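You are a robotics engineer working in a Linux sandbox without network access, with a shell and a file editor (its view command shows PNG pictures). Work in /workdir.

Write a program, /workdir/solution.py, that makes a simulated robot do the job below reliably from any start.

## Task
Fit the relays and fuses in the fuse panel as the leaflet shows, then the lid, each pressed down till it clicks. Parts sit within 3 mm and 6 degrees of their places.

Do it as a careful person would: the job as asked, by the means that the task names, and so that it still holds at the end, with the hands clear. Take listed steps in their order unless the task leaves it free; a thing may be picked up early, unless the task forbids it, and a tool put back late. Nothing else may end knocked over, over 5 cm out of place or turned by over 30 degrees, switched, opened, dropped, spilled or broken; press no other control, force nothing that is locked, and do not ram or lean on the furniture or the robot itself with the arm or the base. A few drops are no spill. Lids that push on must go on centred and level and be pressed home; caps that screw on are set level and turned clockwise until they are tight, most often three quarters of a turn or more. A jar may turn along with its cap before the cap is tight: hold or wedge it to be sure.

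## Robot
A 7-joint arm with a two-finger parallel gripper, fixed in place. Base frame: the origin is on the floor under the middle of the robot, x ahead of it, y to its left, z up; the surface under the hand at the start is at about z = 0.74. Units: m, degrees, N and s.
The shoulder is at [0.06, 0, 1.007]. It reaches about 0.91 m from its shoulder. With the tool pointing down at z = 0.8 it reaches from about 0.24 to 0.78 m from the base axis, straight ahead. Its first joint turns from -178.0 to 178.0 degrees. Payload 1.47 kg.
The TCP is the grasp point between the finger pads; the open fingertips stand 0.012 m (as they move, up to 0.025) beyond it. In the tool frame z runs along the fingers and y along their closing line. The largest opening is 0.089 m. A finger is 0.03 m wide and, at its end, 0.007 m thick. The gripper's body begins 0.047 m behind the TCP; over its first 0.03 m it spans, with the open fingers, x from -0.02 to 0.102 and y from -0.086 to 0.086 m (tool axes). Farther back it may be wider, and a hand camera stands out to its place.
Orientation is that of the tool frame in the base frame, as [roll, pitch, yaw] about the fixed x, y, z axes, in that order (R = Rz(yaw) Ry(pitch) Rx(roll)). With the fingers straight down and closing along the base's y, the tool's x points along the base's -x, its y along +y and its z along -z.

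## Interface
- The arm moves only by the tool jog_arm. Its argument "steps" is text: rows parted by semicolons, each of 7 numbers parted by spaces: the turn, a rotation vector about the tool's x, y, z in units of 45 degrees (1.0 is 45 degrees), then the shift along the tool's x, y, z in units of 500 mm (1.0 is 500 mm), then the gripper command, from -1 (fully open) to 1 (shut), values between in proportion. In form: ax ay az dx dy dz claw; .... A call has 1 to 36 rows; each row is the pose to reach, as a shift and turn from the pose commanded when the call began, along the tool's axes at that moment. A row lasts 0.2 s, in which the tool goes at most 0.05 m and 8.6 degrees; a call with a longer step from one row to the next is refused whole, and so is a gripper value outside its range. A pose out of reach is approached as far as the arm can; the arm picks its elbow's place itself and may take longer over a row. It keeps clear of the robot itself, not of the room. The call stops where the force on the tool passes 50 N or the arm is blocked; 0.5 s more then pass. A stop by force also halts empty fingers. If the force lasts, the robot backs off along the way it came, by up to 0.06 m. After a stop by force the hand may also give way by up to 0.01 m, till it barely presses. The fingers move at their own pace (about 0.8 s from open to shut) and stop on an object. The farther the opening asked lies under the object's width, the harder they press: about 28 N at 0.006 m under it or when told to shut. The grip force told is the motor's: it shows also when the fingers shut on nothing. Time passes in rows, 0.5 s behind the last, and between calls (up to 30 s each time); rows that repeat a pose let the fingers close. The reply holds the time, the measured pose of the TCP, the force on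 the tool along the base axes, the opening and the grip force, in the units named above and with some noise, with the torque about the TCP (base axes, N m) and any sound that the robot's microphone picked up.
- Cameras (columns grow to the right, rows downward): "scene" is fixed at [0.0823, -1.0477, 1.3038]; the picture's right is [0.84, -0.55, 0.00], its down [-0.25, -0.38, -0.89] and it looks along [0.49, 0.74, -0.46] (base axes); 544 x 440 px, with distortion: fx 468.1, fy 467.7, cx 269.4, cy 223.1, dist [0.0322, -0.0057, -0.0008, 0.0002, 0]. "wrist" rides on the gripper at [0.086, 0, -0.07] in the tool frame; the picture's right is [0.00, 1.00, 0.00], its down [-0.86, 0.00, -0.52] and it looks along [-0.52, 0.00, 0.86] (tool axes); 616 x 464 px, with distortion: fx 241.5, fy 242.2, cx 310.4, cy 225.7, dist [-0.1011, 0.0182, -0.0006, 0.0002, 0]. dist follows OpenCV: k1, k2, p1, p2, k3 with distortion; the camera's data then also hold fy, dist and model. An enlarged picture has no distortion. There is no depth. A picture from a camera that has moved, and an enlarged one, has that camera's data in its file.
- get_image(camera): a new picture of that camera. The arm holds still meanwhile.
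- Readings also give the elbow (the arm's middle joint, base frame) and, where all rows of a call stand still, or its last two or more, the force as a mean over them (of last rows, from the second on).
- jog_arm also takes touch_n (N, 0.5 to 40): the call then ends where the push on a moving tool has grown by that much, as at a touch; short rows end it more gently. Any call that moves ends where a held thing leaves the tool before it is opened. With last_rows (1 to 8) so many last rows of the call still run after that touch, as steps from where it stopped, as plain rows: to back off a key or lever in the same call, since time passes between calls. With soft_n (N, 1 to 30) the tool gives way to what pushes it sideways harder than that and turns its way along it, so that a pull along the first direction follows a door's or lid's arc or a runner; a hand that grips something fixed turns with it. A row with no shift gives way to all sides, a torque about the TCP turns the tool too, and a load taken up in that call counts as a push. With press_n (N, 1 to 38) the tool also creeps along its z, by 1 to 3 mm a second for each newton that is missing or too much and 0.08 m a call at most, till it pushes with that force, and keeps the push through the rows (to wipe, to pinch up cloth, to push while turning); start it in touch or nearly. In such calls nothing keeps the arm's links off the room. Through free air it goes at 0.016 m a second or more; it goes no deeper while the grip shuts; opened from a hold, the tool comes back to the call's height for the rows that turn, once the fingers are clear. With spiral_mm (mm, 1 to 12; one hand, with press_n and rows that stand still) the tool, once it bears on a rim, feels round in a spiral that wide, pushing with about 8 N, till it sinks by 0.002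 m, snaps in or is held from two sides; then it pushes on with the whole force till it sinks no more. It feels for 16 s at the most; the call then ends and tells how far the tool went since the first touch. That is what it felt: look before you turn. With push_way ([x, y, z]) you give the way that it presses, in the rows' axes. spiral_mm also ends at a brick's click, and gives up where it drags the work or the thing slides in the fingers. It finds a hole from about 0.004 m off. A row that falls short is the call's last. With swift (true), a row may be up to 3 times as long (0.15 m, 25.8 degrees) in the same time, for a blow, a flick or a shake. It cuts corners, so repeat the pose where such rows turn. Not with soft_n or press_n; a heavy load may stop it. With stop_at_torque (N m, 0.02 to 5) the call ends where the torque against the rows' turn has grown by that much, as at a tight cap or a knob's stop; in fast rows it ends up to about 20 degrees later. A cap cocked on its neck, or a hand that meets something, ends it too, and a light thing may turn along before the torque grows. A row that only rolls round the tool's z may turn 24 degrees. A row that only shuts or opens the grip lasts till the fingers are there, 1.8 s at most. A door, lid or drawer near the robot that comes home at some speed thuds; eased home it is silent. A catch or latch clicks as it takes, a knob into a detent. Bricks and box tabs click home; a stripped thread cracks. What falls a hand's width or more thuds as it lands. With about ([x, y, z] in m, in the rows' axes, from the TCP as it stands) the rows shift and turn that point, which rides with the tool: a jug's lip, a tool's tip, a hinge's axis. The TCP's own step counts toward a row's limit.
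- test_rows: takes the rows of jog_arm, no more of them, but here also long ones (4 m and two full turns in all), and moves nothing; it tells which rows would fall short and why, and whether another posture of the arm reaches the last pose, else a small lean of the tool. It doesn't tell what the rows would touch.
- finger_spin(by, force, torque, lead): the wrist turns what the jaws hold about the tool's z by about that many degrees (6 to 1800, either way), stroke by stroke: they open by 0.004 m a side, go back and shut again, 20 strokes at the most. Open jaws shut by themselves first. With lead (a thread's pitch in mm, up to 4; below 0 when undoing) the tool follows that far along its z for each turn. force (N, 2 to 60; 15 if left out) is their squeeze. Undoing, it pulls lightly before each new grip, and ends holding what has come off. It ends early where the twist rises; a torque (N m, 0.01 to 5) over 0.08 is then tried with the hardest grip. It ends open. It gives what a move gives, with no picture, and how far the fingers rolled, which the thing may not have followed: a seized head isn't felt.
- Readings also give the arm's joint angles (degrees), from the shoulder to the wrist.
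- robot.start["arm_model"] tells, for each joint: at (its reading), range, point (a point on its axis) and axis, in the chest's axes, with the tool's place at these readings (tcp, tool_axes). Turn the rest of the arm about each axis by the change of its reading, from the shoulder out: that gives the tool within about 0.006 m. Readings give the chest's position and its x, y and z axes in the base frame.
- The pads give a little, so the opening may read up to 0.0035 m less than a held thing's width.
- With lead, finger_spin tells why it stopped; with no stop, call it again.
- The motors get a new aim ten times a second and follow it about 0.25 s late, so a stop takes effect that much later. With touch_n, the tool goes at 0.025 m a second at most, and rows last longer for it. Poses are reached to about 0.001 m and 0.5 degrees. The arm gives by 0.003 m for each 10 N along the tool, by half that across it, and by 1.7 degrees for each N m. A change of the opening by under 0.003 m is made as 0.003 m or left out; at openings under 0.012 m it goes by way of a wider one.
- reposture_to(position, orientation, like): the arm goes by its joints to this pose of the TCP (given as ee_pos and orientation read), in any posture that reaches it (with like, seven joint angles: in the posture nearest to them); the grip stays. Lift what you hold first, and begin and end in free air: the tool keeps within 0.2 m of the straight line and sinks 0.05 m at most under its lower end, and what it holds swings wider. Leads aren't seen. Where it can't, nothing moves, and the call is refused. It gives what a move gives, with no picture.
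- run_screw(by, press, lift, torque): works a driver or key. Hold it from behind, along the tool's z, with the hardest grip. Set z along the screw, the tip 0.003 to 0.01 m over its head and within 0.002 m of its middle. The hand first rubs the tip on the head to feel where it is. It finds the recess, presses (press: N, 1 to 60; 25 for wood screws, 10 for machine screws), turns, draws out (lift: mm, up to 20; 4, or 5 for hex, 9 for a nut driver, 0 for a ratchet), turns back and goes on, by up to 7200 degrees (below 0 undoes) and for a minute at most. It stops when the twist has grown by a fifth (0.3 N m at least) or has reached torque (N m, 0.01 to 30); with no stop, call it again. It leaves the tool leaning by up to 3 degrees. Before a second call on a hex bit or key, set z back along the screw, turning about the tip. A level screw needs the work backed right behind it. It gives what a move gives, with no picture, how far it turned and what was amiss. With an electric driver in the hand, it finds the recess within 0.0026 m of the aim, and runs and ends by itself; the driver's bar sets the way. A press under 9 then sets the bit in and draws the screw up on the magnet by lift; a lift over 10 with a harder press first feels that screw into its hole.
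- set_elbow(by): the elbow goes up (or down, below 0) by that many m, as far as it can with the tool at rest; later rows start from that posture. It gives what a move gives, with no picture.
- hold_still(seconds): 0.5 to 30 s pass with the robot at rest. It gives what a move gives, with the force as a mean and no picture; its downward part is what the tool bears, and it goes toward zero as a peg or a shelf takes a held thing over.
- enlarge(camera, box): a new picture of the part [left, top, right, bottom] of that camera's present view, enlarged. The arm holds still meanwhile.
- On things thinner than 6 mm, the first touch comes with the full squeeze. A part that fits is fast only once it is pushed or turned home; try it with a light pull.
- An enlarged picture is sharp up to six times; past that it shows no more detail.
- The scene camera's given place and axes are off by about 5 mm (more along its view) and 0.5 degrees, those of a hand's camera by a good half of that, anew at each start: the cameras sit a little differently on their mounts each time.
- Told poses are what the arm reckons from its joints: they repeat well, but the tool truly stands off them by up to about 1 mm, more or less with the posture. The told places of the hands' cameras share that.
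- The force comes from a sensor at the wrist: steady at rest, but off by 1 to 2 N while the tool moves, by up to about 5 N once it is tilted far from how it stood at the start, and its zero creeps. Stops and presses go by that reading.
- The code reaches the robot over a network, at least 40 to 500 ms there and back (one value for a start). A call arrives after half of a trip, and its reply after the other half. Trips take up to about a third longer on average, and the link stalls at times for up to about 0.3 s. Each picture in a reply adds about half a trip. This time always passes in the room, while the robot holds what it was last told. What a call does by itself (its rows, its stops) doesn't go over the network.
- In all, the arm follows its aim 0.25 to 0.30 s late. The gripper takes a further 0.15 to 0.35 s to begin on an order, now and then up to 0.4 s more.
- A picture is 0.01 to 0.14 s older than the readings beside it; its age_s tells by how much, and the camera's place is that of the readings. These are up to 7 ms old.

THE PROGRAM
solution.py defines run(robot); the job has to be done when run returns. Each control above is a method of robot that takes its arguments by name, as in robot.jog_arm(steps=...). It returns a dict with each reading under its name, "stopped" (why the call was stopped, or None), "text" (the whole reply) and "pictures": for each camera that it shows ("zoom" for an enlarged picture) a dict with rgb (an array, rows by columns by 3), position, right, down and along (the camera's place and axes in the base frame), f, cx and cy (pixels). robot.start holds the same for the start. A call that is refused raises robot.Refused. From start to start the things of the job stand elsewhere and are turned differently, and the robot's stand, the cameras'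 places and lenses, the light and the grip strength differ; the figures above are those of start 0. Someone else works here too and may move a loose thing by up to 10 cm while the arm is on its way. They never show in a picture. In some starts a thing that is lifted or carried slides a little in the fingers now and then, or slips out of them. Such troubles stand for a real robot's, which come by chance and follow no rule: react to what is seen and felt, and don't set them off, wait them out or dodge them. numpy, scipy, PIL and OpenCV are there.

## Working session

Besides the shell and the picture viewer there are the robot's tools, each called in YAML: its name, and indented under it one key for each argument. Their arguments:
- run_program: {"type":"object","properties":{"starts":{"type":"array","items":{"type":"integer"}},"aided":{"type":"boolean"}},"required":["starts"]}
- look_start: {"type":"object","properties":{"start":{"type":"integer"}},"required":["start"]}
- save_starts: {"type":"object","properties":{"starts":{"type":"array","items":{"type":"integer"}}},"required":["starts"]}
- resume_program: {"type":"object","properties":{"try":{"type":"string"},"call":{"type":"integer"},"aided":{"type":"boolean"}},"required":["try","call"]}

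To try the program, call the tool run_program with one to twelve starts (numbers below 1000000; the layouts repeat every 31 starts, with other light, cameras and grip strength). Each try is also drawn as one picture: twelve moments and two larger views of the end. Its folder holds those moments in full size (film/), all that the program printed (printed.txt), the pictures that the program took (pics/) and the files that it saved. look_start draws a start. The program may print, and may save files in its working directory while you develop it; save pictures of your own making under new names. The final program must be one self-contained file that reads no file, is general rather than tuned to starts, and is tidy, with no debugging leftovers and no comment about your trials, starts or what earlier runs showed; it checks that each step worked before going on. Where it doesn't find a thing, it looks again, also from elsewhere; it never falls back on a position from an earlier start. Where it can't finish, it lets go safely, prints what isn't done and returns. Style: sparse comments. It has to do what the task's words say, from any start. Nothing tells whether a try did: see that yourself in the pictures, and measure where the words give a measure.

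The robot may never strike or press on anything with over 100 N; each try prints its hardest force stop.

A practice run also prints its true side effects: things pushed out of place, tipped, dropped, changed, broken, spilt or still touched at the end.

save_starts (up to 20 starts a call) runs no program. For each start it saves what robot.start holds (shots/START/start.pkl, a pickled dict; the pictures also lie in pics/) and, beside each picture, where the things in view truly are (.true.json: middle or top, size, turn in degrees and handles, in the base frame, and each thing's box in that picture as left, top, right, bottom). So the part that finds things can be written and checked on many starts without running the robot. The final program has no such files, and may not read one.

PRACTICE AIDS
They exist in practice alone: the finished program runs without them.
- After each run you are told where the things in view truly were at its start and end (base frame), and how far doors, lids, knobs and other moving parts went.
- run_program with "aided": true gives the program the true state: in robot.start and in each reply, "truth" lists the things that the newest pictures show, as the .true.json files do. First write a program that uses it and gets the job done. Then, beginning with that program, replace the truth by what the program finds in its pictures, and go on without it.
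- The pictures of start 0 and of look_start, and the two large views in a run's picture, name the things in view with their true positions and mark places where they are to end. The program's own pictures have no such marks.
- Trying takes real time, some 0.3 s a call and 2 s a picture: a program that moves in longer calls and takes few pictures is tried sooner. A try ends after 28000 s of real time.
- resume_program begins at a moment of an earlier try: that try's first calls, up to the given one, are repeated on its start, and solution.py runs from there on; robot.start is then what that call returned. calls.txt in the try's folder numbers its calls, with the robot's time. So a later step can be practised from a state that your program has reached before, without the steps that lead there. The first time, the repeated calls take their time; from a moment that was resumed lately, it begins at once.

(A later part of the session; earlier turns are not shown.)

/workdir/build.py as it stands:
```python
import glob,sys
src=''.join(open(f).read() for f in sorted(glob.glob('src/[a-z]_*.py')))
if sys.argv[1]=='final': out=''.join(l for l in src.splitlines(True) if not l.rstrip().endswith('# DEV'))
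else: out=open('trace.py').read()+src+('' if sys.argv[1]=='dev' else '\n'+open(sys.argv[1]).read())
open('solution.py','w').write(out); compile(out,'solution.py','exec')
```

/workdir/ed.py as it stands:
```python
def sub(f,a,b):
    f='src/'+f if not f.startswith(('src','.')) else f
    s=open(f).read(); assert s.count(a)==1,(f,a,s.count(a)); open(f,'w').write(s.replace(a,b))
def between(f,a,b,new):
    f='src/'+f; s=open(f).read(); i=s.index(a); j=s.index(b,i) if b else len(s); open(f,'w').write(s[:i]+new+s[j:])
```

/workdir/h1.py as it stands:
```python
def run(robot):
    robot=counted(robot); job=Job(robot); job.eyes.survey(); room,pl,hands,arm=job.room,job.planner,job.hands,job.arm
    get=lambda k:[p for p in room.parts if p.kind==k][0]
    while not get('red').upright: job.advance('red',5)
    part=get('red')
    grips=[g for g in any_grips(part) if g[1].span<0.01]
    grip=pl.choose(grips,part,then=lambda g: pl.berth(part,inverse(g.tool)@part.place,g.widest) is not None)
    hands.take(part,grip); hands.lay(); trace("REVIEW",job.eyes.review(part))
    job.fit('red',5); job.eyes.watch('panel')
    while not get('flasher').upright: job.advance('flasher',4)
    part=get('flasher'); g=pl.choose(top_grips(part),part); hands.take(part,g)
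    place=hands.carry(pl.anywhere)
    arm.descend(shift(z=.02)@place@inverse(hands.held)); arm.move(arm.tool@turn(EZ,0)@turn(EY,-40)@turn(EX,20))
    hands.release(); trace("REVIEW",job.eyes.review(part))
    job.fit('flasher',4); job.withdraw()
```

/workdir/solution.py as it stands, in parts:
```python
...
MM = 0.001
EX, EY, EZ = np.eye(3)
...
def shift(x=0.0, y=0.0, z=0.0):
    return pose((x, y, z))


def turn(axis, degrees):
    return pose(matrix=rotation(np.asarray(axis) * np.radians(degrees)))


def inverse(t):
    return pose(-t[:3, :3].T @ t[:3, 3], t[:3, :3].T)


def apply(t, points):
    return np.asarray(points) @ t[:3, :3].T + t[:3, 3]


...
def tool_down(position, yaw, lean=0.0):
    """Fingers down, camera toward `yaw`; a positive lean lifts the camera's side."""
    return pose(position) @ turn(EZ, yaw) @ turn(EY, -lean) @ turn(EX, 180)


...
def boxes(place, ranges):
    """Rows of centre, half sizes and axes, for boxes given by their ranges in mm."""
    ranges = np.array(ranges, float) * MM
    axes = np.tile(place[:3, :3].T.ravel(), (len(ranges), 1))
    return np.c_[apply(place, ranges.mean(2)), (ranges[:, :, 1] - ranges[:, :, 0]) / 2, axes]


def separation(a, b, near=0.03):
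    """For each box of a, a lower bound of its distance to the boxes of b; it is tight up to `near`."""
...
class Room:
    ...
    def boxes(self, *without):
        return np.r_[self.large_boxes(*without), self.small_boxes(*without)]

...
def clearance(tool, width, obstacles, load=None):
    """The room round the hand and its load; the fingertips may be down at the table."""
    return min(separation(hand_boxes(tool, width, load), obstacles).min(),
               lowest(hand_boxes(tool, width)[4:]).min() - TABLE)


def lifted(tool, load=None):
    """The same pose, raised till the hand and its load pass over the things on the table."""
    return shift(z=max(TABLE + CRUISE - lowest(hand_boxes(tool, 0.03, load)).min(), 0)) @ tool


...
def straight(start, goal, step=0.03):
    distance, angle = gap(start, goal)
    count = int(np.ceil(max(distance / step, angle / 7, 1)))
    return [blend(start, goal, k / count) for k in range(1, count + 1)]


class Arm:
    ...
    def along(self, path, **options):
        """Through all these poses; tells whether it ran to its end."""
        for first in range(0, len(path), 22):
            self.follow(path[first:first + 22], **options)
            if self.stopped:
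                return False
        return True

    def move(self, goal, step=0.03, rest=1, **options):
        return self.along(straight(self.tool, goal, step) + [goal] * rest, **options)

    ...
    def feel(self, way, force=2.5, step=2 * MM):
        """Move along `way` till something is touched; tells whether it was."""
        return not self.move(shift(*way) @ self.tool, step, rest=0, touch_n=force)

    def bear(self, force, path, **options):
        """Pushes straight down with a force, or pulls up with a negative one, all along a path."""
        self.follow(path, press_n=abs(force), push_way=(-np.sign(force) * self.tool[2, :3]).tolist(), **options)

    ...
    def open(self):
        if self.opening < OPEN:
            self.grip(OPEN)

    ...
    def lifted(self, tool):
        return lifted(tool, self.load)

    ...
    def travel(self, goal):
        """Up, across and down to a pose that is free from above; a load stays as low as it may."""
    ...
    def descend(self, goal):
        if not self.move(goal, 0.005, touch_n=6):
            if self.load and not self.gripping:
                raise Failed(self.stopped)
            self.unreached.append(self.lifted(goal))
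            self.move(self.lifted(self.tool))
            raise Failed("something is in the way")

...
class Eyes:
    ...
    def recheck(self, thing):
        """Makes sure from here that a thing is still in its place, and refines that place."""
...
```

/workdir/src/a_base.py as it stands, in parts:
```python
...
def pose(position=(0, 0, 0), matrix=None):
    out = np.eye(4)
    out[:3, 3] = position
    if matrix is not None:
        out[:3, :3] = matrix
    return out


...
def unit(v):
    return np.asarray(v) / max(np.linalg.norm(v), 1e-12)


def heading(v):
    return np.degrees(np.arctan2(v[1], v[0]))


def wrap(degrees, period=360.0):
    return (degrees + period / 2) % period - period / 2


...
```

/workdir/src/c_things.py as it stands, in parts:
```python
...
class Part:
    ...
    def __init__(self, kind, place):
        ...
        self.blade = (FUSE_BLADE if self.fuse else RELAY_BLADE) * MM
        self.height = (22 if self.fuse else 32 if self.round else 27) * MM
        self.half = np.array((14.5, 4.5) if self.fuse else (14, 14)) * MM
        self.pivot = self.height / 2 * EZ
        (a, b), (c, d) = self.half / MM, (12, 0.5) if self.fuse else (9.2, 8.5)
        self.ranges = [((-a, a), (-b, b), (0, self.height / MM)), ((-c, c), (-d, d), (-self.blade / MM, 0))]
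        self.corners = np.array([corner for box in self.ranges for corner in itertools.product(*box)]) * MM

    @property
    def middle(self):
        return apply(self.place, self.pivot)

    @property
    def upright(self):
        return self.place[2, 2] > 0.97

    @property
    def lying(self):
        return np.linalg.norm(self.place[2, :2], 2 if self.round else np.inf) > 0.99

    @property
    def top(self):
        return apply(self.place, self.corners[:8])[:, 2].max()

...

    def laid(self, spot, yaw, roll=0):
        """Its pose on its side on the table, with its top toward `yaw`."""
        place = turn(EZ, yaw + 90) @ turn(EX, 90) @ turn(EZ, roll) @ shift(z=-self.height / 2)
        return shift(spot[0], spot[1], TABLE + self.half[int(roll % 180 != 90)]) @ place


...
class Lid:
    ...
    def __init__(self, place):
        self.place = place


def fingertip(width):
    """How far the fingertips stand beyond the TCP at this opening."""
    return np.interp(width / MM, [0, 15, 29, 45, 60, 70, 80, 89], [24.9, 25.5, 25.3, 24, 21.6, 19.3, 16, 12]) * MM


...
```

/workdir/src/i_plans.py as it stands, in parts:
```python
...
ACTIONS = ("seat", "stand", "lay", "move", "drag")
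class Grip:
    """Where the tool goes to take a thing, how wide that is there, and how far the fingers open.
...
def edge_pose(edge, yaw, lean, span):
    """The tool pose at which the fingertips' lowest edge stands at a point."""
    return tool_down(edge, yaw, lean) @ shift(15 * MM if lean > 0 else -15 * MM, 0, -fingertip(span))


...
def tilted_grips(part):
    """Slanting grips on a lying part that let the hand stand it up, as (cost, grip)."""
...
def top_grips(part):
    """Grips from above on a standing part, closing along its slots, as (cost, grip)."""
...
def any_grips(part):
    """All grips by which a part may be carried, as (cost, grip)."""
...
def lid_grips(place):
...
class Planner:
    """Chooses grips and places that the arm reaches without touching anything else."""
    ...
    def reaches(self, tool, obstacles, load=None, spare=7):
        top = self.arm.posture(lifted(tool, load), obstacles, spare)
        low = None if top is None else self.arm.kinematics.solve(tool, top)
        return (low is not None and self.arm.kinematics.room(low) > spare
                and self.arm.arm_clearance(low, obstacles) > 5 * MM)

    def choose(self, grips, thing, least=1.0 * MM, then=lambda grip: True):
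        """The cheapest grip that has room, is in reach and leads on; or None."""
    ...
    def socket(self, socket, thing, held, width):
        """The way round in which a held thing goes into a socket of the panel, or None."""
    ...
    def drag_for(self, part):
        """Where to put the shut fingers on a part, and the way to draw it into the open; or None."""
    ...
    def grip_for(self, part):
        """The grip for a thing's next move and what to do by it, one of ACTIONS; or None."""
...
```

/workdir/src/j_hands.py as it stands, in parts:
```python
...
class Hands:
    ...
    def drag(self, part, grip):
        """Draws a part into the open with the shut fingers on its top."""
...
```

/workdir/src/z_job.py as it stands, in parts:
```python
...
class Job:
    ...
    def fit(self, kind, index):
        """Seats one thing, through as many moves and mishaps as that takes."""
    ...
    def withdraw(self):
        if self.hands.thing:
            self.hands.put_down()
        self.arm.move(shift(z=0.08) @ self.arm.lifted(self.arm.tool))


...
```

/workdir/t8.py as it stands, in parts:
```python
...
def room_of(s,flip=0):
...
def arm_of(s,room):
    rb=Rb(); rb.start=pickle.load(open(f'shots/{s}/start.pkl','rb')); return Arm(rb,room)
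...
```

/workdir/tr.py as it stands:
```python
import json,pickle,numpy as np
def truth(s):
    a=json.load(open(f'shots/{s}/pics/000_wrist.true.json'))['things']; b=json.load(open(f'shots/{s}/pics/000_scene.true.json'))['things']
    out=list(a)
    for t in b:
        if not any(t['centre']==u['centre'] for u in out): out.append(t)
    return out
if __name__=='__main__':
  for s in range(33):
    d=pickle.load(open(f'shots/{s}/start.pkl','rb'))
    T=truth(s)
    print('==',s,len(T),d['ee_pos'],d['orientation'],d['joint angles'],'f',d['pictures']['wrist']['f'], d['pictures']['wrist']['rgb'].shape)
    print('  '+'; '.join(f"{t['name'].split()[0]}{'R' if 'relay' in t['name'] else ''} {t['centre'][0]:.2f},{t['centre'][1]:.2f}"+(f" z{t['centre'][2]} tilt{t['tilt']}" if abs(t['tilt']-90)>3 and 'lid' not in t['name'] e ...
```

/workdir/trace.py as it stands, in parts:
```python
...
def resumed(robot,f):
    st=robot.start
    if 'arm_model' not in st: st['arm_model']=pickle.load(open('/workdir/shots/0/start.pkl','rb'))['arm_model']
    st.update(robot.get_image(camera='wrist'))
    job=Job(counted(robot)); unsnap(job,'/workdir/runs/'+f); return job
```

```bash
cd /workdir && cat dev.py | head -30; cat > t26.py <<'EOF'
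from t8 import *
def job2(s):
    room=room_of(s); arm=arm_of(s,room); pl=Planner(arm,room)
    P=room.things['panel']
    far=max(np.linalg.norm(p.middle[:2]) for p in room.parts)
    room.parts=[]
    L=room.things['lid']; out=''
    way=unit(L[:3,3]*[1,1,0])
    for d in (0,.02,.04,.06,.08,.1):
        room.things['lid']=pose(d*way)@L
        g=pl.grip_for(Lid(room.things['lid'])); out+=(g[1][0] if g else '!')
    return s,np.linalg.norm(L[:2,3]),wrap(heading(L[:3,1])-heading(way),180),out,far,arm.kinematics.shoulder
if __name__=='__main__':
    with Pool(os.cpu_count()) as P_:
        for r in P_.imap(job2,range(31)): print('%d r %.3f rel %.0f %s farthest part %.3f'%r[:5],r[5].round(3))
EOF
python3 t26.py
```

```text
import os; os.environ["OPENBLAS_NUM_THREADS"]="1"
import pickle,cv2,numpy as np,glob

def P(run,n): return pickle.load(open(f'{glob.glob(f"runs/{run}*")[0]}/{n}.pkl','rb'))
def L(run,n): return cv2.cvtColor(list(P(run,n)['pictures'].values())[0]['rgb'],cv2.COLOR_RGB2BGR)
import glob as _g
for _f in sorted(_g.glob('/workdir/src/[a-y]_*.py')): exec(compile(open(_f).read(),_f,'exec'))
def V(run,n,mount=None): return View(list(P(run,n)['pictures'].values())[0],np.eye(4) if mount is None else mount)
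def draw(view,items,sc=1,img=None):
    im=cv2.cvtColor(view.rgb.astype(np.uint8),cv2.COLOR_RGB2BGR) if img is None else img
    if sc!=1: im=cv2.resize(im,None,fx=sc,fy=sc,interpolation=cv2.INTER_CUBIC)
    for shape,T in items:
        o=Outline(view,shape,T)
        for p in o.pixels: cv2.circle(im,tuple(np.round(((p+.5)*sc-.5)*16).astype(int)),14,(255,0,255),-1,cv2.LINE_AA,4)
    return im
def rect(view,T,xr,yr,z,res=0.2):
    xs=np.arange(xr[1],xr[0],-res); ys=np.arange(yr[1],yr[0],-res)
    G=np.stack(np.broadcast_arrays(xs[:,None],ys[None,:],z),-1)*MM
    return view.colours(view.project(apply(T,G)))
def tri(obs):
    A=[];b=[]
    for v,px in obs:
        c=v.camera[:3,3]; d=unit(v.on_plane([px],0.5)[0]-c); M=np.eye(3)-np.outer(d,d); A.append(M); b.append(M@c)
    return np.linalg.lstsq(np.vstack(A),np.concatenate(b),rcond=None)[0]
def load(f):
    d,Ts=pickle.load(open(f,'rb')); v=View.__new__(View); v.__dict__.update(d); v.cache={}; return v,Ts
np.set_printoptions(precision=2,suppress=True,linewidth=200)
def show(D): return np.r_[D[:3,3]*1e3,np.degrees(rotvec(D[:3,:3]))]
def bgr(v,gamma=1): return cv2.cvtColor(np.clip((v.rgb/255.)**gamma*255,0,255).astype(np.uint8),cv2.COLOR_RGB2BGR)
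def wire(v,im,T,ranges,col=(0,255,0)):
0 r 0.880 rel -78 ssss!! farthest part 0.838 [0.06 0.   1.01]
1 r 0.791 rel -26 ssssss farthest part 0.829 [0.06 0.   1.01]
2 r 0.927 rel 80 s!!!!! farthest part 0.816 [0.06 0.   1.01]
3 r 0.703 rel -62 ssssss farthest part 0.801 [0.06 0.   1.01]
4 r 0.733 rel -67 ssssss farthest part 0.806 [ 0.06 -0.    1.01]
5 r 0.891 rel -36 ss!!!! farthest part 0.815 [0.06 0.   1.01]
6 r 0.740 rel -46 ssssss farthest part 0.778 [ 0.06 -0.    1.01]
7 r 0.818 rel 4 ssssss farthest part 0.765 [0.06 0.   1.01]
8 r 0.727 rel -55 ssssss farthest part 0.858 [ 0.06 -0.    1.01]
9 r 0.708 rel -65 ssssss farthest part 0.826 [ 0.06 -0.    1.01]
10 r 0.877 rel -74 ssss!! farthest part 0.797 [0.06 0.   1.01]
11 r 0.722 rel -74 ssssss farthest part 0.839 [ 0.06 -0.    1.01]
12 r 0.773 rel -48 ssssss farthest part 0.811 [0.06 0.   1.01]
13 r 0.685 rel -60 ssssss farthest part 0.882 [0.06 0.   1.01]
14 r 0.822 rel -19 ssssss farthest part 0.840 [ 0.06 -0.    1.01]
15 r 0.787 rel -58 ssssss farthest part 0.889 [0.06 0.   1.01]
16 r 0.710 rel -68 ssssss farthest part 0.775 [0.06 0.   1.01]
17 r 0.757 rel -44 ssssss farthest part 0.798 [0.06 0.   1.01]
18 r 0.739 rel -51 ssssss farthest part 0.802 [0.06 0.   1.01]
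19 r 0.697 rel -56 ssssss farthest part 0.834 [0.06 0.   1.01]
20 r 0.758 rel -45 ssssss farthest part 0.795 [0.06 0.   1.01]
21 r 0.797 rel -53 ssssss farthest part 0.856 [ 0.06 -0.    1.01]
22 r 0.920 rel -13 ss!!!! farthest part 0.815 [0.06 0.   1.01]
23 r 0.700 rel -89 ssssss farthest part 0.843 [ 0.06 -0.    1.01]
24 r 0.437 rel -53 ssssss farthest part 0.795 [ 0.06 -0.    1.01]
25 r 0.745 rel -60 ssssss farthest part 0.837 [0.06 0.   1.01]
26 r 0.867 rel -53 sss!!! farthest part 0.823 [0.06 0.   1.01]
27 r 0.795 rel 20 ssssss farthest part 0.754 [0.06 0.   1.01]
28 r 0.828 rel -36 sssss! farthest part 0.849 [ 0.06 -0.    1.01]
29 r 0.759 rel -72 ssssss farthest part 0.832 [0.06 0.   1.01]
30 r 0.693 rel -66 ssssss farthest part 0.807 [ 0.06 -0.    1.01]
```

```bash
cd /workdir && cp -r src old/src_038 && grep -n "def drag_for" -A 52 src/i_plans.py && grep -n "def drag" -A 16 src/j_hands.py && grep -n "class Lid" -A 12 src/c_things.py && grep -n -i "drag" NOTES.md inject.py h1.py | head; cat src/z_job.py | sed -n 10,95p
```

```text
207:    def drag_for(self, part):
208-        """Where to put the shut fingers on a part, and the way to draw it into the open; or None."""
209-        obstacles = self.room.boxes(part)
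210-        drags = []
211-        for bearing in range(0, 360, 15):
212-            least = None
213-            for length in np.arange(0, 0.121, 0.005):
214-                way = length * turn(EZ, bearing)[:3, 0]
215-                free = separation(boxes(shift(z=2 * MM) @ pose(way) @ part.place, part.ranges), obstacles, 0.06).min()
216-                least = min(free, 2 * MM) - MM if least is None else least
217-                if free < least:
218-                    break
219-                if length > 0.014:
220-                    radius = np.linalg.norm((part.middle + way)[:2])
221-                    drags.append((0.15 * length + 0.5 * max(abs(radius - 0.52) - 0.15, 0) - min(free, 0.04), way))
222-        spots = [np.r_[part.middle[:2] + np.array(offset) * MM, part.top]
223-                 for offset in ((0, 0), (6, 0), (-6, 0), (0, 6), (0, -6))]
224-        tools = [edge_pose(spot, heading(spot) + swing, lean, 0) if lean
225-                 else tool_down(spot + fingertip(0) * EZ, heading(spot) + swing)
226-                 for lean in (0, 20, -20, 40, 57) for spot in spots for swing in sorted(range(-180, 180, 15), key=abs)]
227-        tools = [tool for tool in tools if clearance(tool, 0, obstacles) > 2 * MM]
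228-        tools = list(itertools.islice((tool for tool in tools if self.reaches(tool, obstacles)), 30))
229-        for _, way in sorted(drags, key=lambda drag: drag[0])[:40]:
230-            for tool in tools:
231-                path = [pose(share * way) @ tool for share in np.linspace(1, 0, 8, False)]
232-                if all(clearance(step, 0, obstacles) > 2 * MM for step in path) and self.reaches(path[0], obstacles):
233-                    return Grip(tool, 0, 0, way=way)
234-        return None
235-
236-    def grip_for(self, part):
237-        """The grip for a thing's next move and what to do by it, one of ACTIONS; or None."""
238-        def has(target):
239-            return lambda grip: target(part, inverse(grip.tool) @ part.place, grip.widest) is not None
240-
241-        if part.kind == "lid":
242-            grip = self.choose(lid_grips(part.place), part, then=has(lambda *load: self.socket(np.eye(4), *load)))
243-            return grip and (grip, "seat")
244-        if part.upright and (grip := self.choose(top_grips(part), part)):
245-            return grip, "seat"
246-        if part.lying and (grip := self.choose(tilted_grips(part), part, 2 * MM, has(self.stand))):
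247-            return grip, "stand"
248-        grips = any_grips(part)
249-        if grip := self.choose(grips, part, then=has(self.berth)):
250-            return grip, "lay"
251-        if grip := self.choose(grips, part, then=has(self.anywhere)):
252-            return grip, "move"
253-        grip = self.drag_for(part)
254-        return grip and (grip, "drag")
77:    def drag(self, part, grip):
78-        """Draws a part into the open with the shut fingers on its top."""
79-        arm = self.arm
80-        arm.open()
81-        arm.travel(arm.lifted(shift(z=40 * MM) @ grip.tool))
82-        before = part.middle
83-        self.eyes.recheck(part)
84-        arm.grip(0)
85-        arm.descend(pose(part.middle - before + 8 * MM * EZ) @ grip.tool)
86-        if arm.feel((0, 0, -20 * MM)):
87-            arm.bear(4, [arm.tool] * 5 + straight(arm.tool, pose(grip.way) @ arm.tool, 4 * MM))
88-            part.place = pose(grip.way) @ part.place
89-        arm.move(arm.lifted(shift(z=20 * MM) @ arm.tool), 0.015, rest=0)
90-
91-    def let_go(self, opening):
92-        self.arm.grip(min(opening, OPEN))
93-        self.hold(None, None)
122:class Lid:
123-    kind = name = "lid"
124-    shape, sockets = LID, [np.eye(4)]
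125-    ranges = [((-59.5, 59.5), (-113.5, 113.5), (0, 60)), ((-7, 7), (-30, 30), (60, 74))]
126-    height, pivot = 74 * MM, 67 * MM * EZ
127-    floor, seat, radius, round = TABLE + 60 * MM, -15 * MM, 0.14, False
128-
129-    def __init__(self, place):
130-        self.place = place
131-
132-
133-def fingertip(width):
134-    """How far the fingertips stand beyond the TCP at this opening."""
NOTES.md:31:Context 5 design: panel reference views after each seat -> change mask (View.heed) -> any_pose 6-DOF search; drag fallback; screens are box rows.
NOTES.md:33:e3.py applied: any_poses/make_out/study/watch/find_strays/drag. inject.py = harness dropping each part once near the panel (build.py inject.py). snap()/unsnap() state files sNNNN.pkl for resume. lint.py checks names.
        self.planner = Planner(self.arm, self.room)
        self.hands = Hands(self.arm, self.room, self.eyes, self.planner)
        self.todo = STEPS + [("lid", 0)]
        self.thing = None

    def plan(self, kind):
        """The next move toward seating a thing of this kind: the thing, the grip and the action."""
        room = self.room
        things = [part for part in room.parts if part.kind == kind]
        if kind in room.things:
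            things = [Lid(room.things[kind])]
        if not things:
            raise Failed(f"no {name_of(kind)} is to be seen")
        things = [thing for thing in things if room.over("panel", thing.place[:3, 3], 0.01)] or things
        plans = [(thing, *plan) for thing in things if (plan := self.planner.grip_for(thing))]
        if not plans:
            raise Failed(f"the {name_of(kind)} cannot be gripped")
        return min(plans, key=lambda plan: ACTIONS.index(plan[2]))

    def advance(self, kind, index):
        """Makes one move; tells whether the thing is seated by it."""
        hands = self.hands
        self.thing = None
        snap(self)  # DEV
        self.thing, grip, action = self.plan(kind)
        trace("PLAN", kind, action, show(self.thing.place), "grip", show(grip.tool), grip.span, grip.opening, grip.way)  # DEV
        if action == "drag":
            hands.drag(self.thing, grip)
        else:
            hands.take(self.thing, grip)
        if action == "seat":
            hands.seat(self.thing.sockets[index])
            self.room.remove(self.thing)
            self.room.seated.append(self.thing)
            return True
        if action == "stand":
            hands.stand()
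            return False
        if action == "lay":
            hands.lay()
        elif action == "move":
            hands.put_down()
        if not self.eyes.review(self.thing):
            self.eyes.search()
        return False

    def recover(self, trouble, thorough):
        """Frees the hand and finds out where things are now."""
        thing = self.thing
        if self.hands.thing:
            self.hands.put_down()
            if isinstance(trouble, Misfit) and thing.upright and thing.sockets is RELAY_SOCKETS:
                thing.place = thing.place @ turn(EZ, 90)
        if isinstance(trouble, Proud):
            return
        if thorough:
            self.arm.unreached.clear()
            self.eyes.search(afresh=True)
        elif thing is None or not self.eyes.review(thing):
            self.eyes.search()

    def fit(self, kind, index):
        """Seats one thing, through as many moves and mishaps as that takes."""
        self.arm.unreached.clear()
        troubles, trouble = [], None
        for _ in range(30):
            try:
                if trouble:
                    self.recover(trouble, troubles.count(str(trouble)) % 3 == 0)
                trouble = None
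                if self.advance(kind, index):
                    return
            except (Failed, self.arm.robot.Refused) as mishap:
                trace("TROUBLE", mishap)  # DEV
                print("trouble:", kind, mishap)  # DEV
                trouble = mishap
                troubles.append(str(mishap))
                if len(troubles) == 14 or troubles.count(str(mishap)) == 7:
                    raise
        raise Failed(f"the {name_of(kind)} does not come upright")

    def work(self):
        self.eyes.survey()
        while self.todo:
            self.fit(*self.todo[0])
            self.todo.pop(0)
```

```bash
cd /workdir && cat > e13.py <<'EOF'
from ed import *
sub('c_things.py','''    def laid(self, spot, yaw, roll=0):''','''    @property
    def touches(self):
        """Points on its top by which it may be drawn along."""
        return [np.r_[self.middle[:2] + np.array(offset) * MM, self.top]
                for offset in ((0, 0), (6, 0), (-6, 0), (0, 6), (0, -6))]

    def laid(self, spot, yaw, roll=0):''')
sub('c_things.py','''    def __init__(self, place):
        self.place = place

''','''    def __init__(self, place):
        self.place = place

    @property
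    def middle(self):
        return apply(self.place, self.pivot)

    @property
    def touches(self):
        ring = [(x, y, 60) for x in range(-48, 49, 24) for y in range(-102, 103, 34) if abs(x) > 40 or abs(y) > 80]
        return sorted(apply(self.place, np.array(ring) * MM), key=np.linalg.norm)[:8]

''')
between('i_plans.py','    def drag_for(self, part):','    def grip_for(','''    def drag_for(self, thing):
        """Where to put the shut fingers on a thing, and the way to draw it near and into the open; or None."""
        obstacles = self.room.boxes(thing, thing.kind)
        drags = []
        for bearing in range(0, 360, 15):
            least = None
            for length in np.arange(0, 0.121, 0.005):
                way = length * turn(EZ, bearing)[:3, 0]
                free = separation(boxes(pose(way + 2 * MM * EZ) @ thing.place, thing.ranges), obstacles, 0.06).min()
                least = min(free, 2 * MM) - MM if least is None else least
                if free < least:
                    break
                if length > 0.014:
                    radius = np.linalg.norm((thing.middle + way)[:2])
                    drags.append((0.15 * length + 0.5 * max(abs(radius - 0.52) - 0.15, 0) - min(free, 0.04), way))
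        touches = []
        for spot in thing.touches:
            tools = (edge_pose(spot, heading(spot) + swing, lean, 0) if lean
                     else tool_down(spot + fingertip(0) * EZ, heading(spot) + swing)
                     for lean in (0, 20, -20, 40, 50, 57) for swing in sorted(range(-180, 180, 15), key=abs))
            tools = (tool for tool in tools if clearance(tool, 0, obstacles) > 2 * MM and self.reaches(tool, obstacles))
            touches += [(spot - thing.middle, tool) for tool in itertools.islice(tools, 12)]
        for _, way in sorted(drags, key=lambda drag: drag[0])[:40]:
            for _, tool in sorted(touches, key=lambda touch: abs(np.cross(unit(way), touch[0])[2]) // 0.015):
                path = [pose(share * way) @ tool for share in np.linspace(1, 0, 8, False)]
                if all(clearance(step, 0, obstacles) > 2 * MM for step in path) and self.reaches(path[0], obstacles):
                    return Grip(tool, 0, 0, way=way)
        return None

''')
between('i_plans.py','    def grip_for(',None,'''    def grip_for(self, thing):
        """The grip for a thing's next move and what to do by it, one of ACTIONS; or None."""
        def has(target):
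            return lambda grip: target(thing, inverse(grip.tool) @ thing.place, grip.widest) is not None

        if thing.kind == "lid":
            if grip := self.choose(lid_grips(thing.place), thing, then=has(lambda *load: self.socket(np.eye(4), *load))):
                return grip, "seat"
        else:
            if thing.upright and (grip := self.choose(top_grips(thing), thing)):
                return grip, "seat"
            if thing.lying and (grip := self.choose(tilted_grips(thing), thing, 2 * MM, has(self.stand))):
                return grip, "stand"
            grips = any_grips(thing)
            if grip := self.choose(grips, thing, then=has(self.berth)):
                return grip, "lay"
            if grip := self.choose(grips, thing, then=has(self.anywhere)):
                return grip, "move"
        grip = self.drag_for(thing)
        return grip and (grip, "drag")


''')
between('j_hands.py','    def drag(self, part, grip):','    def let_go','''    def drag(self, thing, grip):
        """Draws a thing along with the shut fingers on its top."""
        arm = self.arm
        arm.open()
        arm.travel(arm.lifted(shift(z=40 * MM) @ grip.tool))
        before = thing.middle
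        self.eyes.recheck(thing)
        arm.grip(0)
        arm.descend(pose(thing.middle - before + 8 * MM * EZ) @ grip.tool)
        if arm.feel((0, 0, -20 * MM)):
            force = 8 if thing.kind == "lid" else 4
            arm.bear(force, [arm.tool] * 5 + straight(arm.tool, pose(grip.way) @ arm.tool, 4 * MM))
            thing.place = pose(grip.way) @ thing.place
        arm.move(arm.lifted(shift(z=20 * MM) @ arm.tool), 0.015, rest=0)

''')
EOF
python3 e13.py; tail -c 300 old/src_038/i_plans.py | cat -A | tail -5; head -3 src/j_hands.py; python3 build.py final; python3 lint.py; awk 'length>120{print FILENAME":"FNR": "length}' solution.py; time python3 t26.py | grep -v ssssss
```

```text
            return grip, "lay"$
        if grip := self.choose(grips, part, then=has(self.anywhere)):$
            return grip, "move"$
        grip = self.drag_for(part)$
        return grip and (grip, "drag")$


# ---------------------------------------------------------------- handling
undefined set()
attrs set()
unused []
solution.py:1912: 121
0 r 0.880 rel -78 ssssdd farthest part 0.838 [0.06 0.   1.01]
2 r 0.927 rel 80 sddd!! farthest part 0.816 [0.06 0.   1.01]
5 r 0.891 rel -36 ssdddd farthest part 0.815 [0.06 0.   1.01]
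10 r 0.877 rel -74 ssssdd farthest part 0.797 [0.06 0.   1.01]
22 r 0.920 rel -13 ssdddd farthest part 0.815 [0.06 0.   1.01]
26 r 0.867 rel -53 sssddd farthest part 0.823 [0.06 0.   1.01]
28 r 0.828 rel -36 sssssd farthest part 0.849 [ 0.06 -0.    1.01]
real	0m9.923s
user	0m18.772s
sys	0m0.084s
```

```bash
cd /workdir && python3 - <<'EOF'
from ed import *
sub('i_plans.py','''            if grip := self.choose(lid_grips(thing.place), thing, then=has(lambda *load: self.socket(np.eye(4), *load))):
''','''            fits = has(lambda *load: self.socket(np.eye(4), *load))
            if grip := self.choose(lid_grips(thing.place), thing, then=fits):
''')
s=open('src/i_plans.py').read().rstrip('\n')+'\n'; open('src/i_plans.py','w').write(s)
EOF
python3 build.py dev; cat lg.sh ok.py
```

```text
#!/bin/bash
# lg.sh RUN [from to]: log without reply lines, or reply lines in a call range
f=$(ls -d runs/$1* | head -1)/log.txt
if [ -z "$2" ]; then grep -v '^\[[0-9]*\]     \[' $f | sed 's/np.float64//g' | cut -c1-170
else awk -F'[][]' -v a=$2 -v b=$3 '$2>=a && $2<=b' $f | sed 's/np.float64//g; s/the force on the tool changed by.*/TOUCH/' | cut -c1-150; fi
# ok.py RUN : summary per start of a run
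import sys,glob,re
for d in sorted(glob.glob(f'runs/{sys.argv[1]}*')):
    try: L=open(d+'/log.txt').read().splitlines()
    except Exception: print(d,'no log'); continue
    seats=[l.split()[-2][0]+l.split()[-1][:4] for l in L if re.match(r'\[\d+\] seat ',l)]
    print(d,len(seats),'seats',' '.join(seats)); print('   ',[l[:70] for l in L if 'TROUBLE' in l or 'END' in l])
    print('   ',[' '.join(l.split()[:4]) for l in L if re.match(r'\[\d+\] PLAN \w+ (lay|move|drag)',l)])
```

run_program:
  starts: [115]
  aided: true

```text
start 115: the program ran to its end; ended at 1995 s after 907 calls; force stops 0; side effects: none; picture: runs/039_start115/film.png
truly, at the start (base frame, m): blue sixty amp fuse middle [0.766, 0.102, 0.744], turned 66.0 degrees; yellow twenty amp fuse middle [0.394, 0.049, 0.744], turned 135.0 degrees; orange forty amp fuse middle [0.427, -0.077, 0.744], turned -130.0 degrees; green thirty amp fuse middle [0.451, 0.089, 0.744], turned -174.0 degrees; yellow twenty amp fuse middle [0.741, -0.072, 0.744], turned 175.0 degrees; red fifty amp fuse middle [0.747, -0.203, 0.744], turned 35.0 degrees; green thirty amp fuse middle [0.682, 0.105, 0.744], turned 85.0 degrees; yellow twenty amp fuse middle [0.713, 0.014, 0.744], turned 93.0 degrees; orange forty amp fuse middle [0.389, -0.155, 0.744], turned 173.0 degrees; black relay middle [0.374, -0.605, 0.754], turned -9.0 degrees; white relay middle [0.499, -0.216, 0.754], turned -55.0 degrees; black relay middle [0.689, -0.426, 0.754], turned 3.0 degrees; purple relay middle [0.416, -0.551, 0.754], turned -152.0 degrees; flasher relay middle [0.478, -0.379, 0.754], turned -113.0 degrees; panel lid middle [0.701, -0.596, 0.777], turned -53.0 degrees
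truly, at the end (base frame, m): blue sixty amp fuse middle [0.581, -0.162, 0.779], turned 90.0 degrees; yellow twenty amp fuse middle [0.581, -0.184, 0.779], turned -90.0 degrees; orange forty amp fuse middle [0.582, -0.206, 0.779], turned -90.0 degrees; green thirty amp fuse middle [0.581, -0.294, 0.779], turned -90.0 degrees; yellow twenty amp fuse middle [0.581, -0.316, 0.779], turned -90.0 degrees; red fifty amp fuse middle [0.581, -0.272, 0.779], turned -90.0 degrees; green thirty amp fuse middle [0.581, -0.228, 0.779], turned -90.0 degrees; yellow twenty amp fuse middle [0.581, -0.25, 0.78], turned -90.0 degrees; orange forty amp fuse middle [0.582, -0.338, 0.779], turned 90.0 degrees; black relay middle [0.632, -0.168, 0.782], turned -90.0 degrees; white relay middle [0.632, -0.209, 0.782], turned -90.0 degrees; black relay middle [0.633, -0.249, 0.782], turned -90.0 degrees; purple relay middle [0.632, -0.291, 0.782], turned -90.0 degrees; flasher relay middle [0.632, -0.332, 0.785], turned -90.0 degrees; panel lid middle [0.605, -0.25, 0.797], turned -90.0 degrees; leaflet middle [0.907, -0.217, 0.873], turned -95.0 degrees
trouble: yellow stopped in row 8: the held thing left the tool; the commanded pose is now the measured one
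trouble: orange the orange fuse has slipped out
```

```bash
cd /workdir; python3 ok.py 039; n=$(grep -n "PLAN lid" runs/039_start115/log.txt | head -1 | cut -d: -f1); tail -n +$n runs/039_start115/log.txt | sed 's/np.float64//g' | cut -c1-170 | head -70; grep -n -i "lid" runs/039_start115/log.txt | head -8 | cut -c1-170
```

```text
runs/039_start115 15 seats T-1.3 T-0.1 T-3.5 T-1.4 T-0.9 T-2.9 T-0.0 T-0.6 T-1.6 T-1.2 T-0.4 T-0.6 T-0.2 T-2.0 T-0.8
    ['[471] TROUBLE stopped in row 8: the held thing left the tool; the comm', '[705] TROUBLE the orange fuse has slipped out', '[907] END []']
    ['[150] PLAN black lay', '[459] PLAN yellow lay', '[764] PLAN red lay']
[874] PLAN lid seat [ 700.4  -596.28  740.34    0.      0.     36.59] grip [ 695.14 -589.21  828.53  131.93  -66.37   58.74] 0.014 0.034 None
[875]     [ 696.4 -546.5  864.7] F [ 0.3 -0.6  0.1] w 0.034
[876]     [ 695.7 -589.   868.9] F [ 0.1 -0.2 -0.2] w 0.034
[876] travel 26 drift 30.4 [-31.1  71.7 -24.1  46.   17.5  18.2   9.3]
[877]     [ 695.9 -588.7  869.1] F [ 0.2 -0.2 -0.2] w 0.034
[878]     [ 695.4 -589.   868.8] F [ 0.3 -0.3 -0.1] w 0.034
[879] recheck lid 0.777 44.2 [ 0.2   0.2  -0.33  0.    0.    0.03] True
[880]     [ 694.5 -589.2  831.5] F [ 0.3 -0.3  0.2] w 0.034
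[881]     [ 695.4 -588.4  832.6] F [ 0.2 -0.3  0. ] w 0.034
[882]     [ 695.8 -589.3  825.1] F [0.5 0.  0.6] w 0.034
[882] floor -2.71
[883]     [ 695.6 -589.4  825.1] F [ 0.4 -0.1  0.4] w 0.034
[884]     [ 695.6 -589.3  825.7] F [ 0.1 -0.4  0.6] w 0.014
[884] took lid 14 21.7 [-1.48 -0.11  2.08  0.08 -0.2   0.02]
[885]     [ 695.4 -588.7  842.7] F [ 0.4 -0.4 -1.9] w 0.014
[885] heights [32. 32. 50. 62. 74. 86. 86.]
[886]     [ 695.7 -588.4  858. ] F [ 0.2 -0.5 -2.1] w 0.014
[887]     [ 606.3 -242.4  911.8] F [ 0.6 -0.2 -1.9] w 0.014
[887] travel 13 drift 33.8 [ 25.4  30.2 -41.9 105.9 -38.1  47.6 105. ]
[888] inspect [((0.77), 19), ((0.8), 23), ((0.66), 14), ((0.8), 23), ((0.52), 6)] [-0.11  1.73 -1.69  0.53  0.01 -0.06] TRUE panel  [0.1 0.5 1.2] tilt 0 vs 1
[888] aim [ 1.11  2.07 49.42  0.63  0.14 -0.36]
[889]     [ 604.4 -243.8  865.7] F [ 0.1 -0.3 -2. ] w 0.014
[890] inspect [((0.82), 22)] [-0.13  0.02 -0.38 -0.23  0.04  0.03] TRUE panel  [0.5 0.3 1.5] tilt 1 vs 0
[890] aim [-0.34 -0.69  3.05 -0.51 -0.15  0.25]
[891]     [ 605.6 -243.9  866. ] F [ 0.3 -0.5 -1.9] w 0.014
[892]     [ 605.5 -243.1  847.9] F [-0.3  1.  -1. ] w 0.014 stopped in row 11: the force on the tool changed by as much 
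[892] touch [  0.29   0.78 -14.81  -0.01   0.12  -0.25]
[893]     [ 605.8 -244.2  847.9] F [ 0.   0.2 -0.3] w 0.0216
[894]     [ 605.6 -244.1  868.5] F [ 0.2 -0.2 -0.1] w 0.0216
[895]     [ 542.2 -225.6  913.9] F [ 0.2 -0.2  0.1] w 0
[896]     [ 605.1 -250.7  870.9] F [ 0.4 -0.2  0.2] w 0
[896] travel 27 drift 31.5 [  0.3  34.  -31.5  91.4  19.4  60.1  53.2]
[897]     [ 605.1 -250.8  870.8] F [ 0.1 -0.1  0.1] w 0
[898]     [ 604.9 -251.4  871. ] F [ 0.3 -0.3 -0.2] w 0
[899]     [ 604.5 -250.7  859. ] F [ 0.1 -0.2  0.7] w 0 stopped in row 8: the force on the tool changed by as much a
[900]     [ 604.4 -250.7  858.9] F [-1.8  0.6 10.5] w 0
[901]     [ 604.4 -250.7  858.8] F [-1.1  0.2 17.1] w 0
[902]     [ 604.1 -250.6  858.7] F [-0.4  0.1 23. ] w 0
[903]     [ 603.7 -250.6  857.8] F [ 0.  -0.1 26.9] w 0 heard: snap
[904]     [ 600.5 -248.7  858. ] F [ 2.  -0.8  5. ] w 0
[904] pressed on -0.887 [ 1.95 -0.81  5.02]
[905]     [ 600.2 -248.7  865.3] F [ 0.2 -0.3 -0.1] w 0
[906]     [ 600.2 -248.7  865.3] F [ 0.3 -0.3 -0.1] w 0
[906] seat lid True -0.887
[907]     [ 600.5 -248.2  945.9] F [ 0.2 -0.1  0. ] w 0
[907] END []
51:[41] confirm lid 0.809 58.1 [ 700.4  -596.28  740.34    0.      0.     36.59]
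1281:[874] PLAN lid seat [ 700.4  -596.28  740.34    0.      0.     36.59] grip [ 695.14 -589.21  828.53  131.93  -66.37   58.74] 0.014 0.034 None
1287:[879] recheck lid 0.777 44.2 [ 0.2   0.2  -0.33  0.    0.    0.03] True
1294:[884] took lid 14 21.7 [-1.48 -0.11  2.08  0.08 -0.2   0.02]
1324:[906] seat lid True -0.887
```

```bash
cd /workdir && ls runs/039_start115/s08*.pkl && cat > h3.py <<'EOF'
def run(robot):
    job=resumed(robot,'039_start115/s0874.pkl')
    job.arm.opening=job.arm.width
    try: job.fit('lid',0)
    except Failed as e: print(e)
    job.withdraw()
EOF
python3 build.py h3.py
```

```text
runs/039_start115/s0802.pkl
runs/039_start115/s0831.pkl
runs/039_start115/s0852.pkl
runs/039_start115/s0874.pkl
```

resume_program:
  try: "038_start115"
  call: 844
  aided: true

```text
start 115: the program ran to its end; ended at 2035 s after 107 calls; force stops 0; side effects: none; picture: runs/040_start115/film.png
truly, at the start (base frame, m): blue sixty amp fuse middle [0.766, 0.102, 0.744], turned 66.0 degrees; yellow twenty amp fuse middle [0.394, 0.049, 0.744], turned 135.0 degrees; orange forty amp fuse middle [0.427, -0.077, 0.744], turned -130.0 degrees; green thirty amp fuse middle [0.451, 0.089, 0.744], turned -174.0 degrees; yellow twenty amp fuse middle [0.741, -0.072, 0.744], turned 175.0 degrees; red fifty amp fuse middle [0.747, -0.203, 0.744], turned 35.0 degrees; green thirty amp fuse middle [0.682, 0.105, 0.744], turned 85.0 degrees; yellow twenty amp fuse middle [0.713, 0.014, 0.744], turned 93.0 degrees; orange forty amp fuse middle [0.389, -0.155, 0.744], turned 173.0 degrees; black relay middle [0.374, -0.605, 0.754], turned -9.0 degrees; white relay middle [0.499, -0.216, 0.754], turned -55.0 degrees; black relay middle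 [0.689, -0.426, 0.754], turned 3.0 degrees; purple relay middle [0.416, -0.551, 0.754], turned -152.0 degrees; flasher relay middle [0.478, -0.379, 0.754], turned -113.0 degrees; panel lid middle [0.701, -0.596, 0.777], turned -53.0 degrees
truly, at the end (base frame, m): blue sixty amp fuse middle [0.581, -0.162, 0.779], turned -90.0 degrees; yellow twenty amp fuse middle [0.582, -0.184, 0.779], turned -90.0 degrees; orange forty amp fuse middle [0.581, -0.206, 0.78], turned -90.0 degrees; green thirty amp fuse middle [0.582, -0.294, 0.779], turned -90.0 degrees; yellow twenty amp fuse middle [0.581, -0.316, 0.779], turned -90.0 degrees; red fifty amp fuse middle [0.581, -0.272, 0.779], turned -90.0 degrees; green thirty amp fuse middle [0.581, -0.228, 0.779], turned -90.0 degrees; yellow twenty amp fuse middle [0.581, -0.25, 0.779], turned -90.0 degrees; orange forty amp fuse middle [0.582, -0.338, 0.779], turned -90.0 degrees; black relay middle [0.632, -0.168, 0.782], turned -90.0 degrees; white relay middle [0.632, -0.209, 0.782], turned -90.0 degrees; black relay middle [0.632, -0.25, 0.782], turned -90.0 degrees; purple relay middle [0.632, -0.291, 0.783], turned -90.0 degrees; flasher relay middle [0.633, -0.332, 0.785], turned -90.0 degrees; panel lid middle [0.605, -0.25, 0.797], turned -90.0 degrees; leaflet middle [0.907, -0.217, 0.873], turned -95.0 degrees
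trouble: lid the lid is not where it was
```

```bash
cd /workdir && bash lg.sh 040 | head -70; n=$(grep "PLAN lid drag" runs/040_start115/log.txt | head -1 | sed 's/^\[\([0-9]*\)\].*/\1/'); bash lg.sh 040 $n $((n+14))
```

```text
[0] PLAN lid seat [ 700.4  -596.28  740.34    0.      0.     36.59] grip [ 695.14 -589.21  828.53  131.93  -66.37   58.74] 0.014 0.034 None
[1] travel 2 drift 0.344 [-39.   69.5  -7.7  46.6 -13.2  17.8  25.7]
[2] recheck lid 0.131 -31.5 [ 4.75 -1.51  0.    0.    0.    3.01] True
[2] TROUBLE the lid is not where it was
[4] travel 6 drift 15.4 [-54.   39.6  13.7  79.6 -12.   24.3   3.2]
[5] confirm lid 0.155 -34.9 [ 708.61 -586.78  739.98    0.      0.     39.92]
[6] travel 6 drift 29.1 [-71.4  54.1  35.9  59.3  -3.1  43.3 -43.6]
[9] confirm lid 0.19 -34.9 [ 708.85 -586.69  739.99    0.      0.     39.27]
[12] travel 55 drift 44.1 [ 32.9 -53.2  32.1 150.4  35.6  47.7 -18.2]
[16] travel 7 drift 8.27 [ 52.7 -58.6  -5.2 158.5 -14.8  48.   18.1]
[18] travel 7 drift 20.3 [ 32.1 -69.6 -12.3 161.3 -22.6  56.5  20.8]
[20] travel 6 drift 33.6 [ 14.7 -72.1 -19.9 159.7 -31.   60.7  23. ]
[24] travel 7 drift 31 [-20.  -62.1 -20.3 157.8 -24.5  50.3  11.8]
[29] travel 7 drift 54.8 [-22.5 -59.2 -38.7 149.4 -46.3  53.9  25.9]
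[35] travel 26 drift 4.99 [ 50.2 -55.6   3.4 155.9   2.6  75.5   8. ]
[36] confirm lid 0.326 -10.6 [199.63 185.56 739.61   0.     0.     2.88]
[37] travel 7 drift 9.32 [ 54.7 -18.7   8.6 133.    2.3  61.8   5.5]
[38] confirm lid 0.39 -1.42 [230.93 345.74 739.89   0.     0.     1.76]
[39] travel 2 drift 11.1 [ 55.9 -14.3  10.3 128.8   2.4  61.4   4.9]
[40] confirm lid 0.348 -7.3 [221.68 382.26 740.7    0.     0.     0.05]
[42] travel 41 drift 53.4 [ -9.7   8.9 -52.8 109.1  18.2  33.7 -17.7]
[46] travel 9 drift 8.25 [-44.9   1.7   8.6 114.2   2.6  31.1  -5.4]
[48] travel 9 drift 19 [-30.3  -7.7  18.4 123.9   6.5  30.5  -5.8]
[50] travel 9 drift 34.6 [-23.3  -8.9  33.4 123.9   8.5  30.8  -4.9]
[54] travel 10 drift 14 [ 21.9   1.8  13.7 113.9  -4.8  31.5   6.7]
[56] travel 11 drift 26.9 [ 34.   -4.7  26.1 120.9  -2.2  30.2   7.4]
[62] travel 62 drift 25.6 [-32.7  55.8 -20.8  52.8  27.9  36.8 -15.5]
[65] confirm lid 0.907 72 [ 747.67 -631.37  739.67    0.      0.     37.16]
[65] spots [(0.21, 672, -288), (0.16, 675, -327), (0.14, 744, -498), (0.11, 759, 453), (0.1, 330, 471), (0.1, 741, -372), (0.1, 543, -213), (0.1, 192, 387), (0.08, 519, 4
[65] PLAN lid drag [ 747.67 -631.37  739.67    0.      0.     37.16] grip [ 644.45 -576.06  828.38  146.81  -56.05   53.44] 0 0 [-0.04  0.02  0.  ]
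[66] travel 5 drift 1.31 [-45.7  56.3   1.5  66.1   4.4  17.5  -7.5]
[67] recheck lid 0.825 66.8 [-0.19  0.18 -0.17  0.    0.   -0.01] True
[75] travel 4 drift 0.955 [-43.8  41.7   0.1  75.2   3.8  24.9  -5.7]
[76] confirm lid 0.892 71.5 [ 710.69 -612.66  739.71    0.      0.     36.79]
[76] PLAN lid seat [ 710.69 -612.66  739.71    0.      0.     36.79] grip [ 703.99 -603.7   826.81  127.37  -63.8    64.9 ] 0.014 0.034 None
[77] travel 6 drift 16.3 [-35.9  76.8 -18.2  39.    2.1  12.7  19.7]
[78] recheck lid 0.909 58.9 [-0.22  0.28 -0.19  0.    0.   -0.02] True
[81] floor -2.38
[83] took lid 14 22.9 [-1.17 -0.16  1.3   0.21 -0.   -0.08]
[84] heights [32. 32. 32. 44. 62. 80. 86. 86.]
[86] travel 15 drift 56 [ 44.6  45.5 -64.6 108.6 -20.8  40.6  97.6]
[89] inspect [((0.75), 18), ((0.71), 16), ((0.71), 16), ((0.69), 15), ((0.64), 14)] [-0.35  0.13 -0.58 -0.83  0.2   0.17] TRUE panel  [ 0.8  0.5 -0.2] tilt 1 vs 1
[89] aim [ 0.4   0.02 56.56 -0.93  0.2   0.13]
[91] inspect [((0.75), 18), ((0.74), 17), ((0.74), 17), ((0.67), 14), ((0.67), 15)] [-0.19  0.73 -0.17  0.59  0.07  0.34] TRUE panel  [0.7 0.6 0.7] tilt 1 vs 1
[91] aim [-0.6   1.06  2.79  0.86  0.27  0.36]
[93] touch [ -0.15   0.45 -14.12  -0.34  -0.08  -0.05]
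[97] travel 28 drift 14 [-13.3  31.  -14.   91.6   8.3  58.5  60.1]
[103] pressed on -0.887 [ 1.68 -0.86  4.99]
[105] seat lid True -0.887
[65] confirm lid 0.907 72 [ 747.67 -631.37  739.67    0.      0.     37.16]
[65] spots [(0.21, 672, -288), (0.16, 675, -327), (0.14, 744, -498), (0.11, 759, 453), (0.1, 330, 471), (0.1, 741, -372), (0.1, 543, -213), (0.1, 192,
[65] PLAN lid drag [ 747.67 -631.37  739.67    0.      0.     37.16] grip [ 644.45 -576.06  828.38  146.81  -56.05   53.44] 0 0 [-0.04  0.02  0.  ]
[66]     [ 644.2 -576.1  867.4] F [ 0.2 -0.3 -0.3] w 0.0888
[66] travel 5 drift 1.31 [-45.7  56.3   1.5  66.1   4.4  17.5  -7.5]
[67] recheck lid 0.825 66.8 [-0.19  0.18 -0.17  0.    0.   -0.01] True
[68]     [ 644.3 -576.2  867.5] F [ 0.2 -0.3 -0.2] w 0
[69]     [ 644.7 -575.7  836.3] F [ 0.3 -0.4  0.1] w 0
[70]     [ 644.7 -576.1  825.6] F [ 0.4 -0.5  0.7] w 0 stopped in row 9: TOUCH
[71]     [ 609.1 -554.9  825.5] F [ 3.6 -2.4  7.5] w 0
[72]     [ 605.5 -553.8  851.1] F [ 0.2 -0.3 -0.1] w 0
[73]     [ 605.4 -553.8  851.2] F [ 0.2 -0.3  0. ] w 0.0888
[74]     [ 605.2 -553.5  860.8] F [ 0.  -0.6 -0.2] w 0.0888
[75]     [ 630.6 -542.   958.2] F [ 0.  -0.4 -0.1] w 0.0888
[75] travel 4 drift 0.955 [-43.8  41.7   0.1  75.2   3.8  24.9  -5.7]
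[76] confirm lid 0.892 71.5 [ 710.69 -612.66  739.71    0.      0.     36.79]
[76] PLAN lid seat [ 710.69 -612.66  739.71    0.      0.     36.79] grip [ 703.99 -603.7   826.81  127.37  -63.8    64.9 ] 0.014 0.034 None
[77]     [ 704.5 -603.2  866.3] F [ 0.3 -0.2 -0.1] w 0.0336
[77] travel 6 drift 16.3 [-35.9  76.8 -18.2  39.    2.1  12.7  19.7]
[78] recheck lid 0.909 58.9 [-0.22  0.28 -0.19  0.    0.   -0.02] True
[79]     [ 703.3 -603.4  831.4] F [ 0.3 -0.6  0. ] w 0.0336
```

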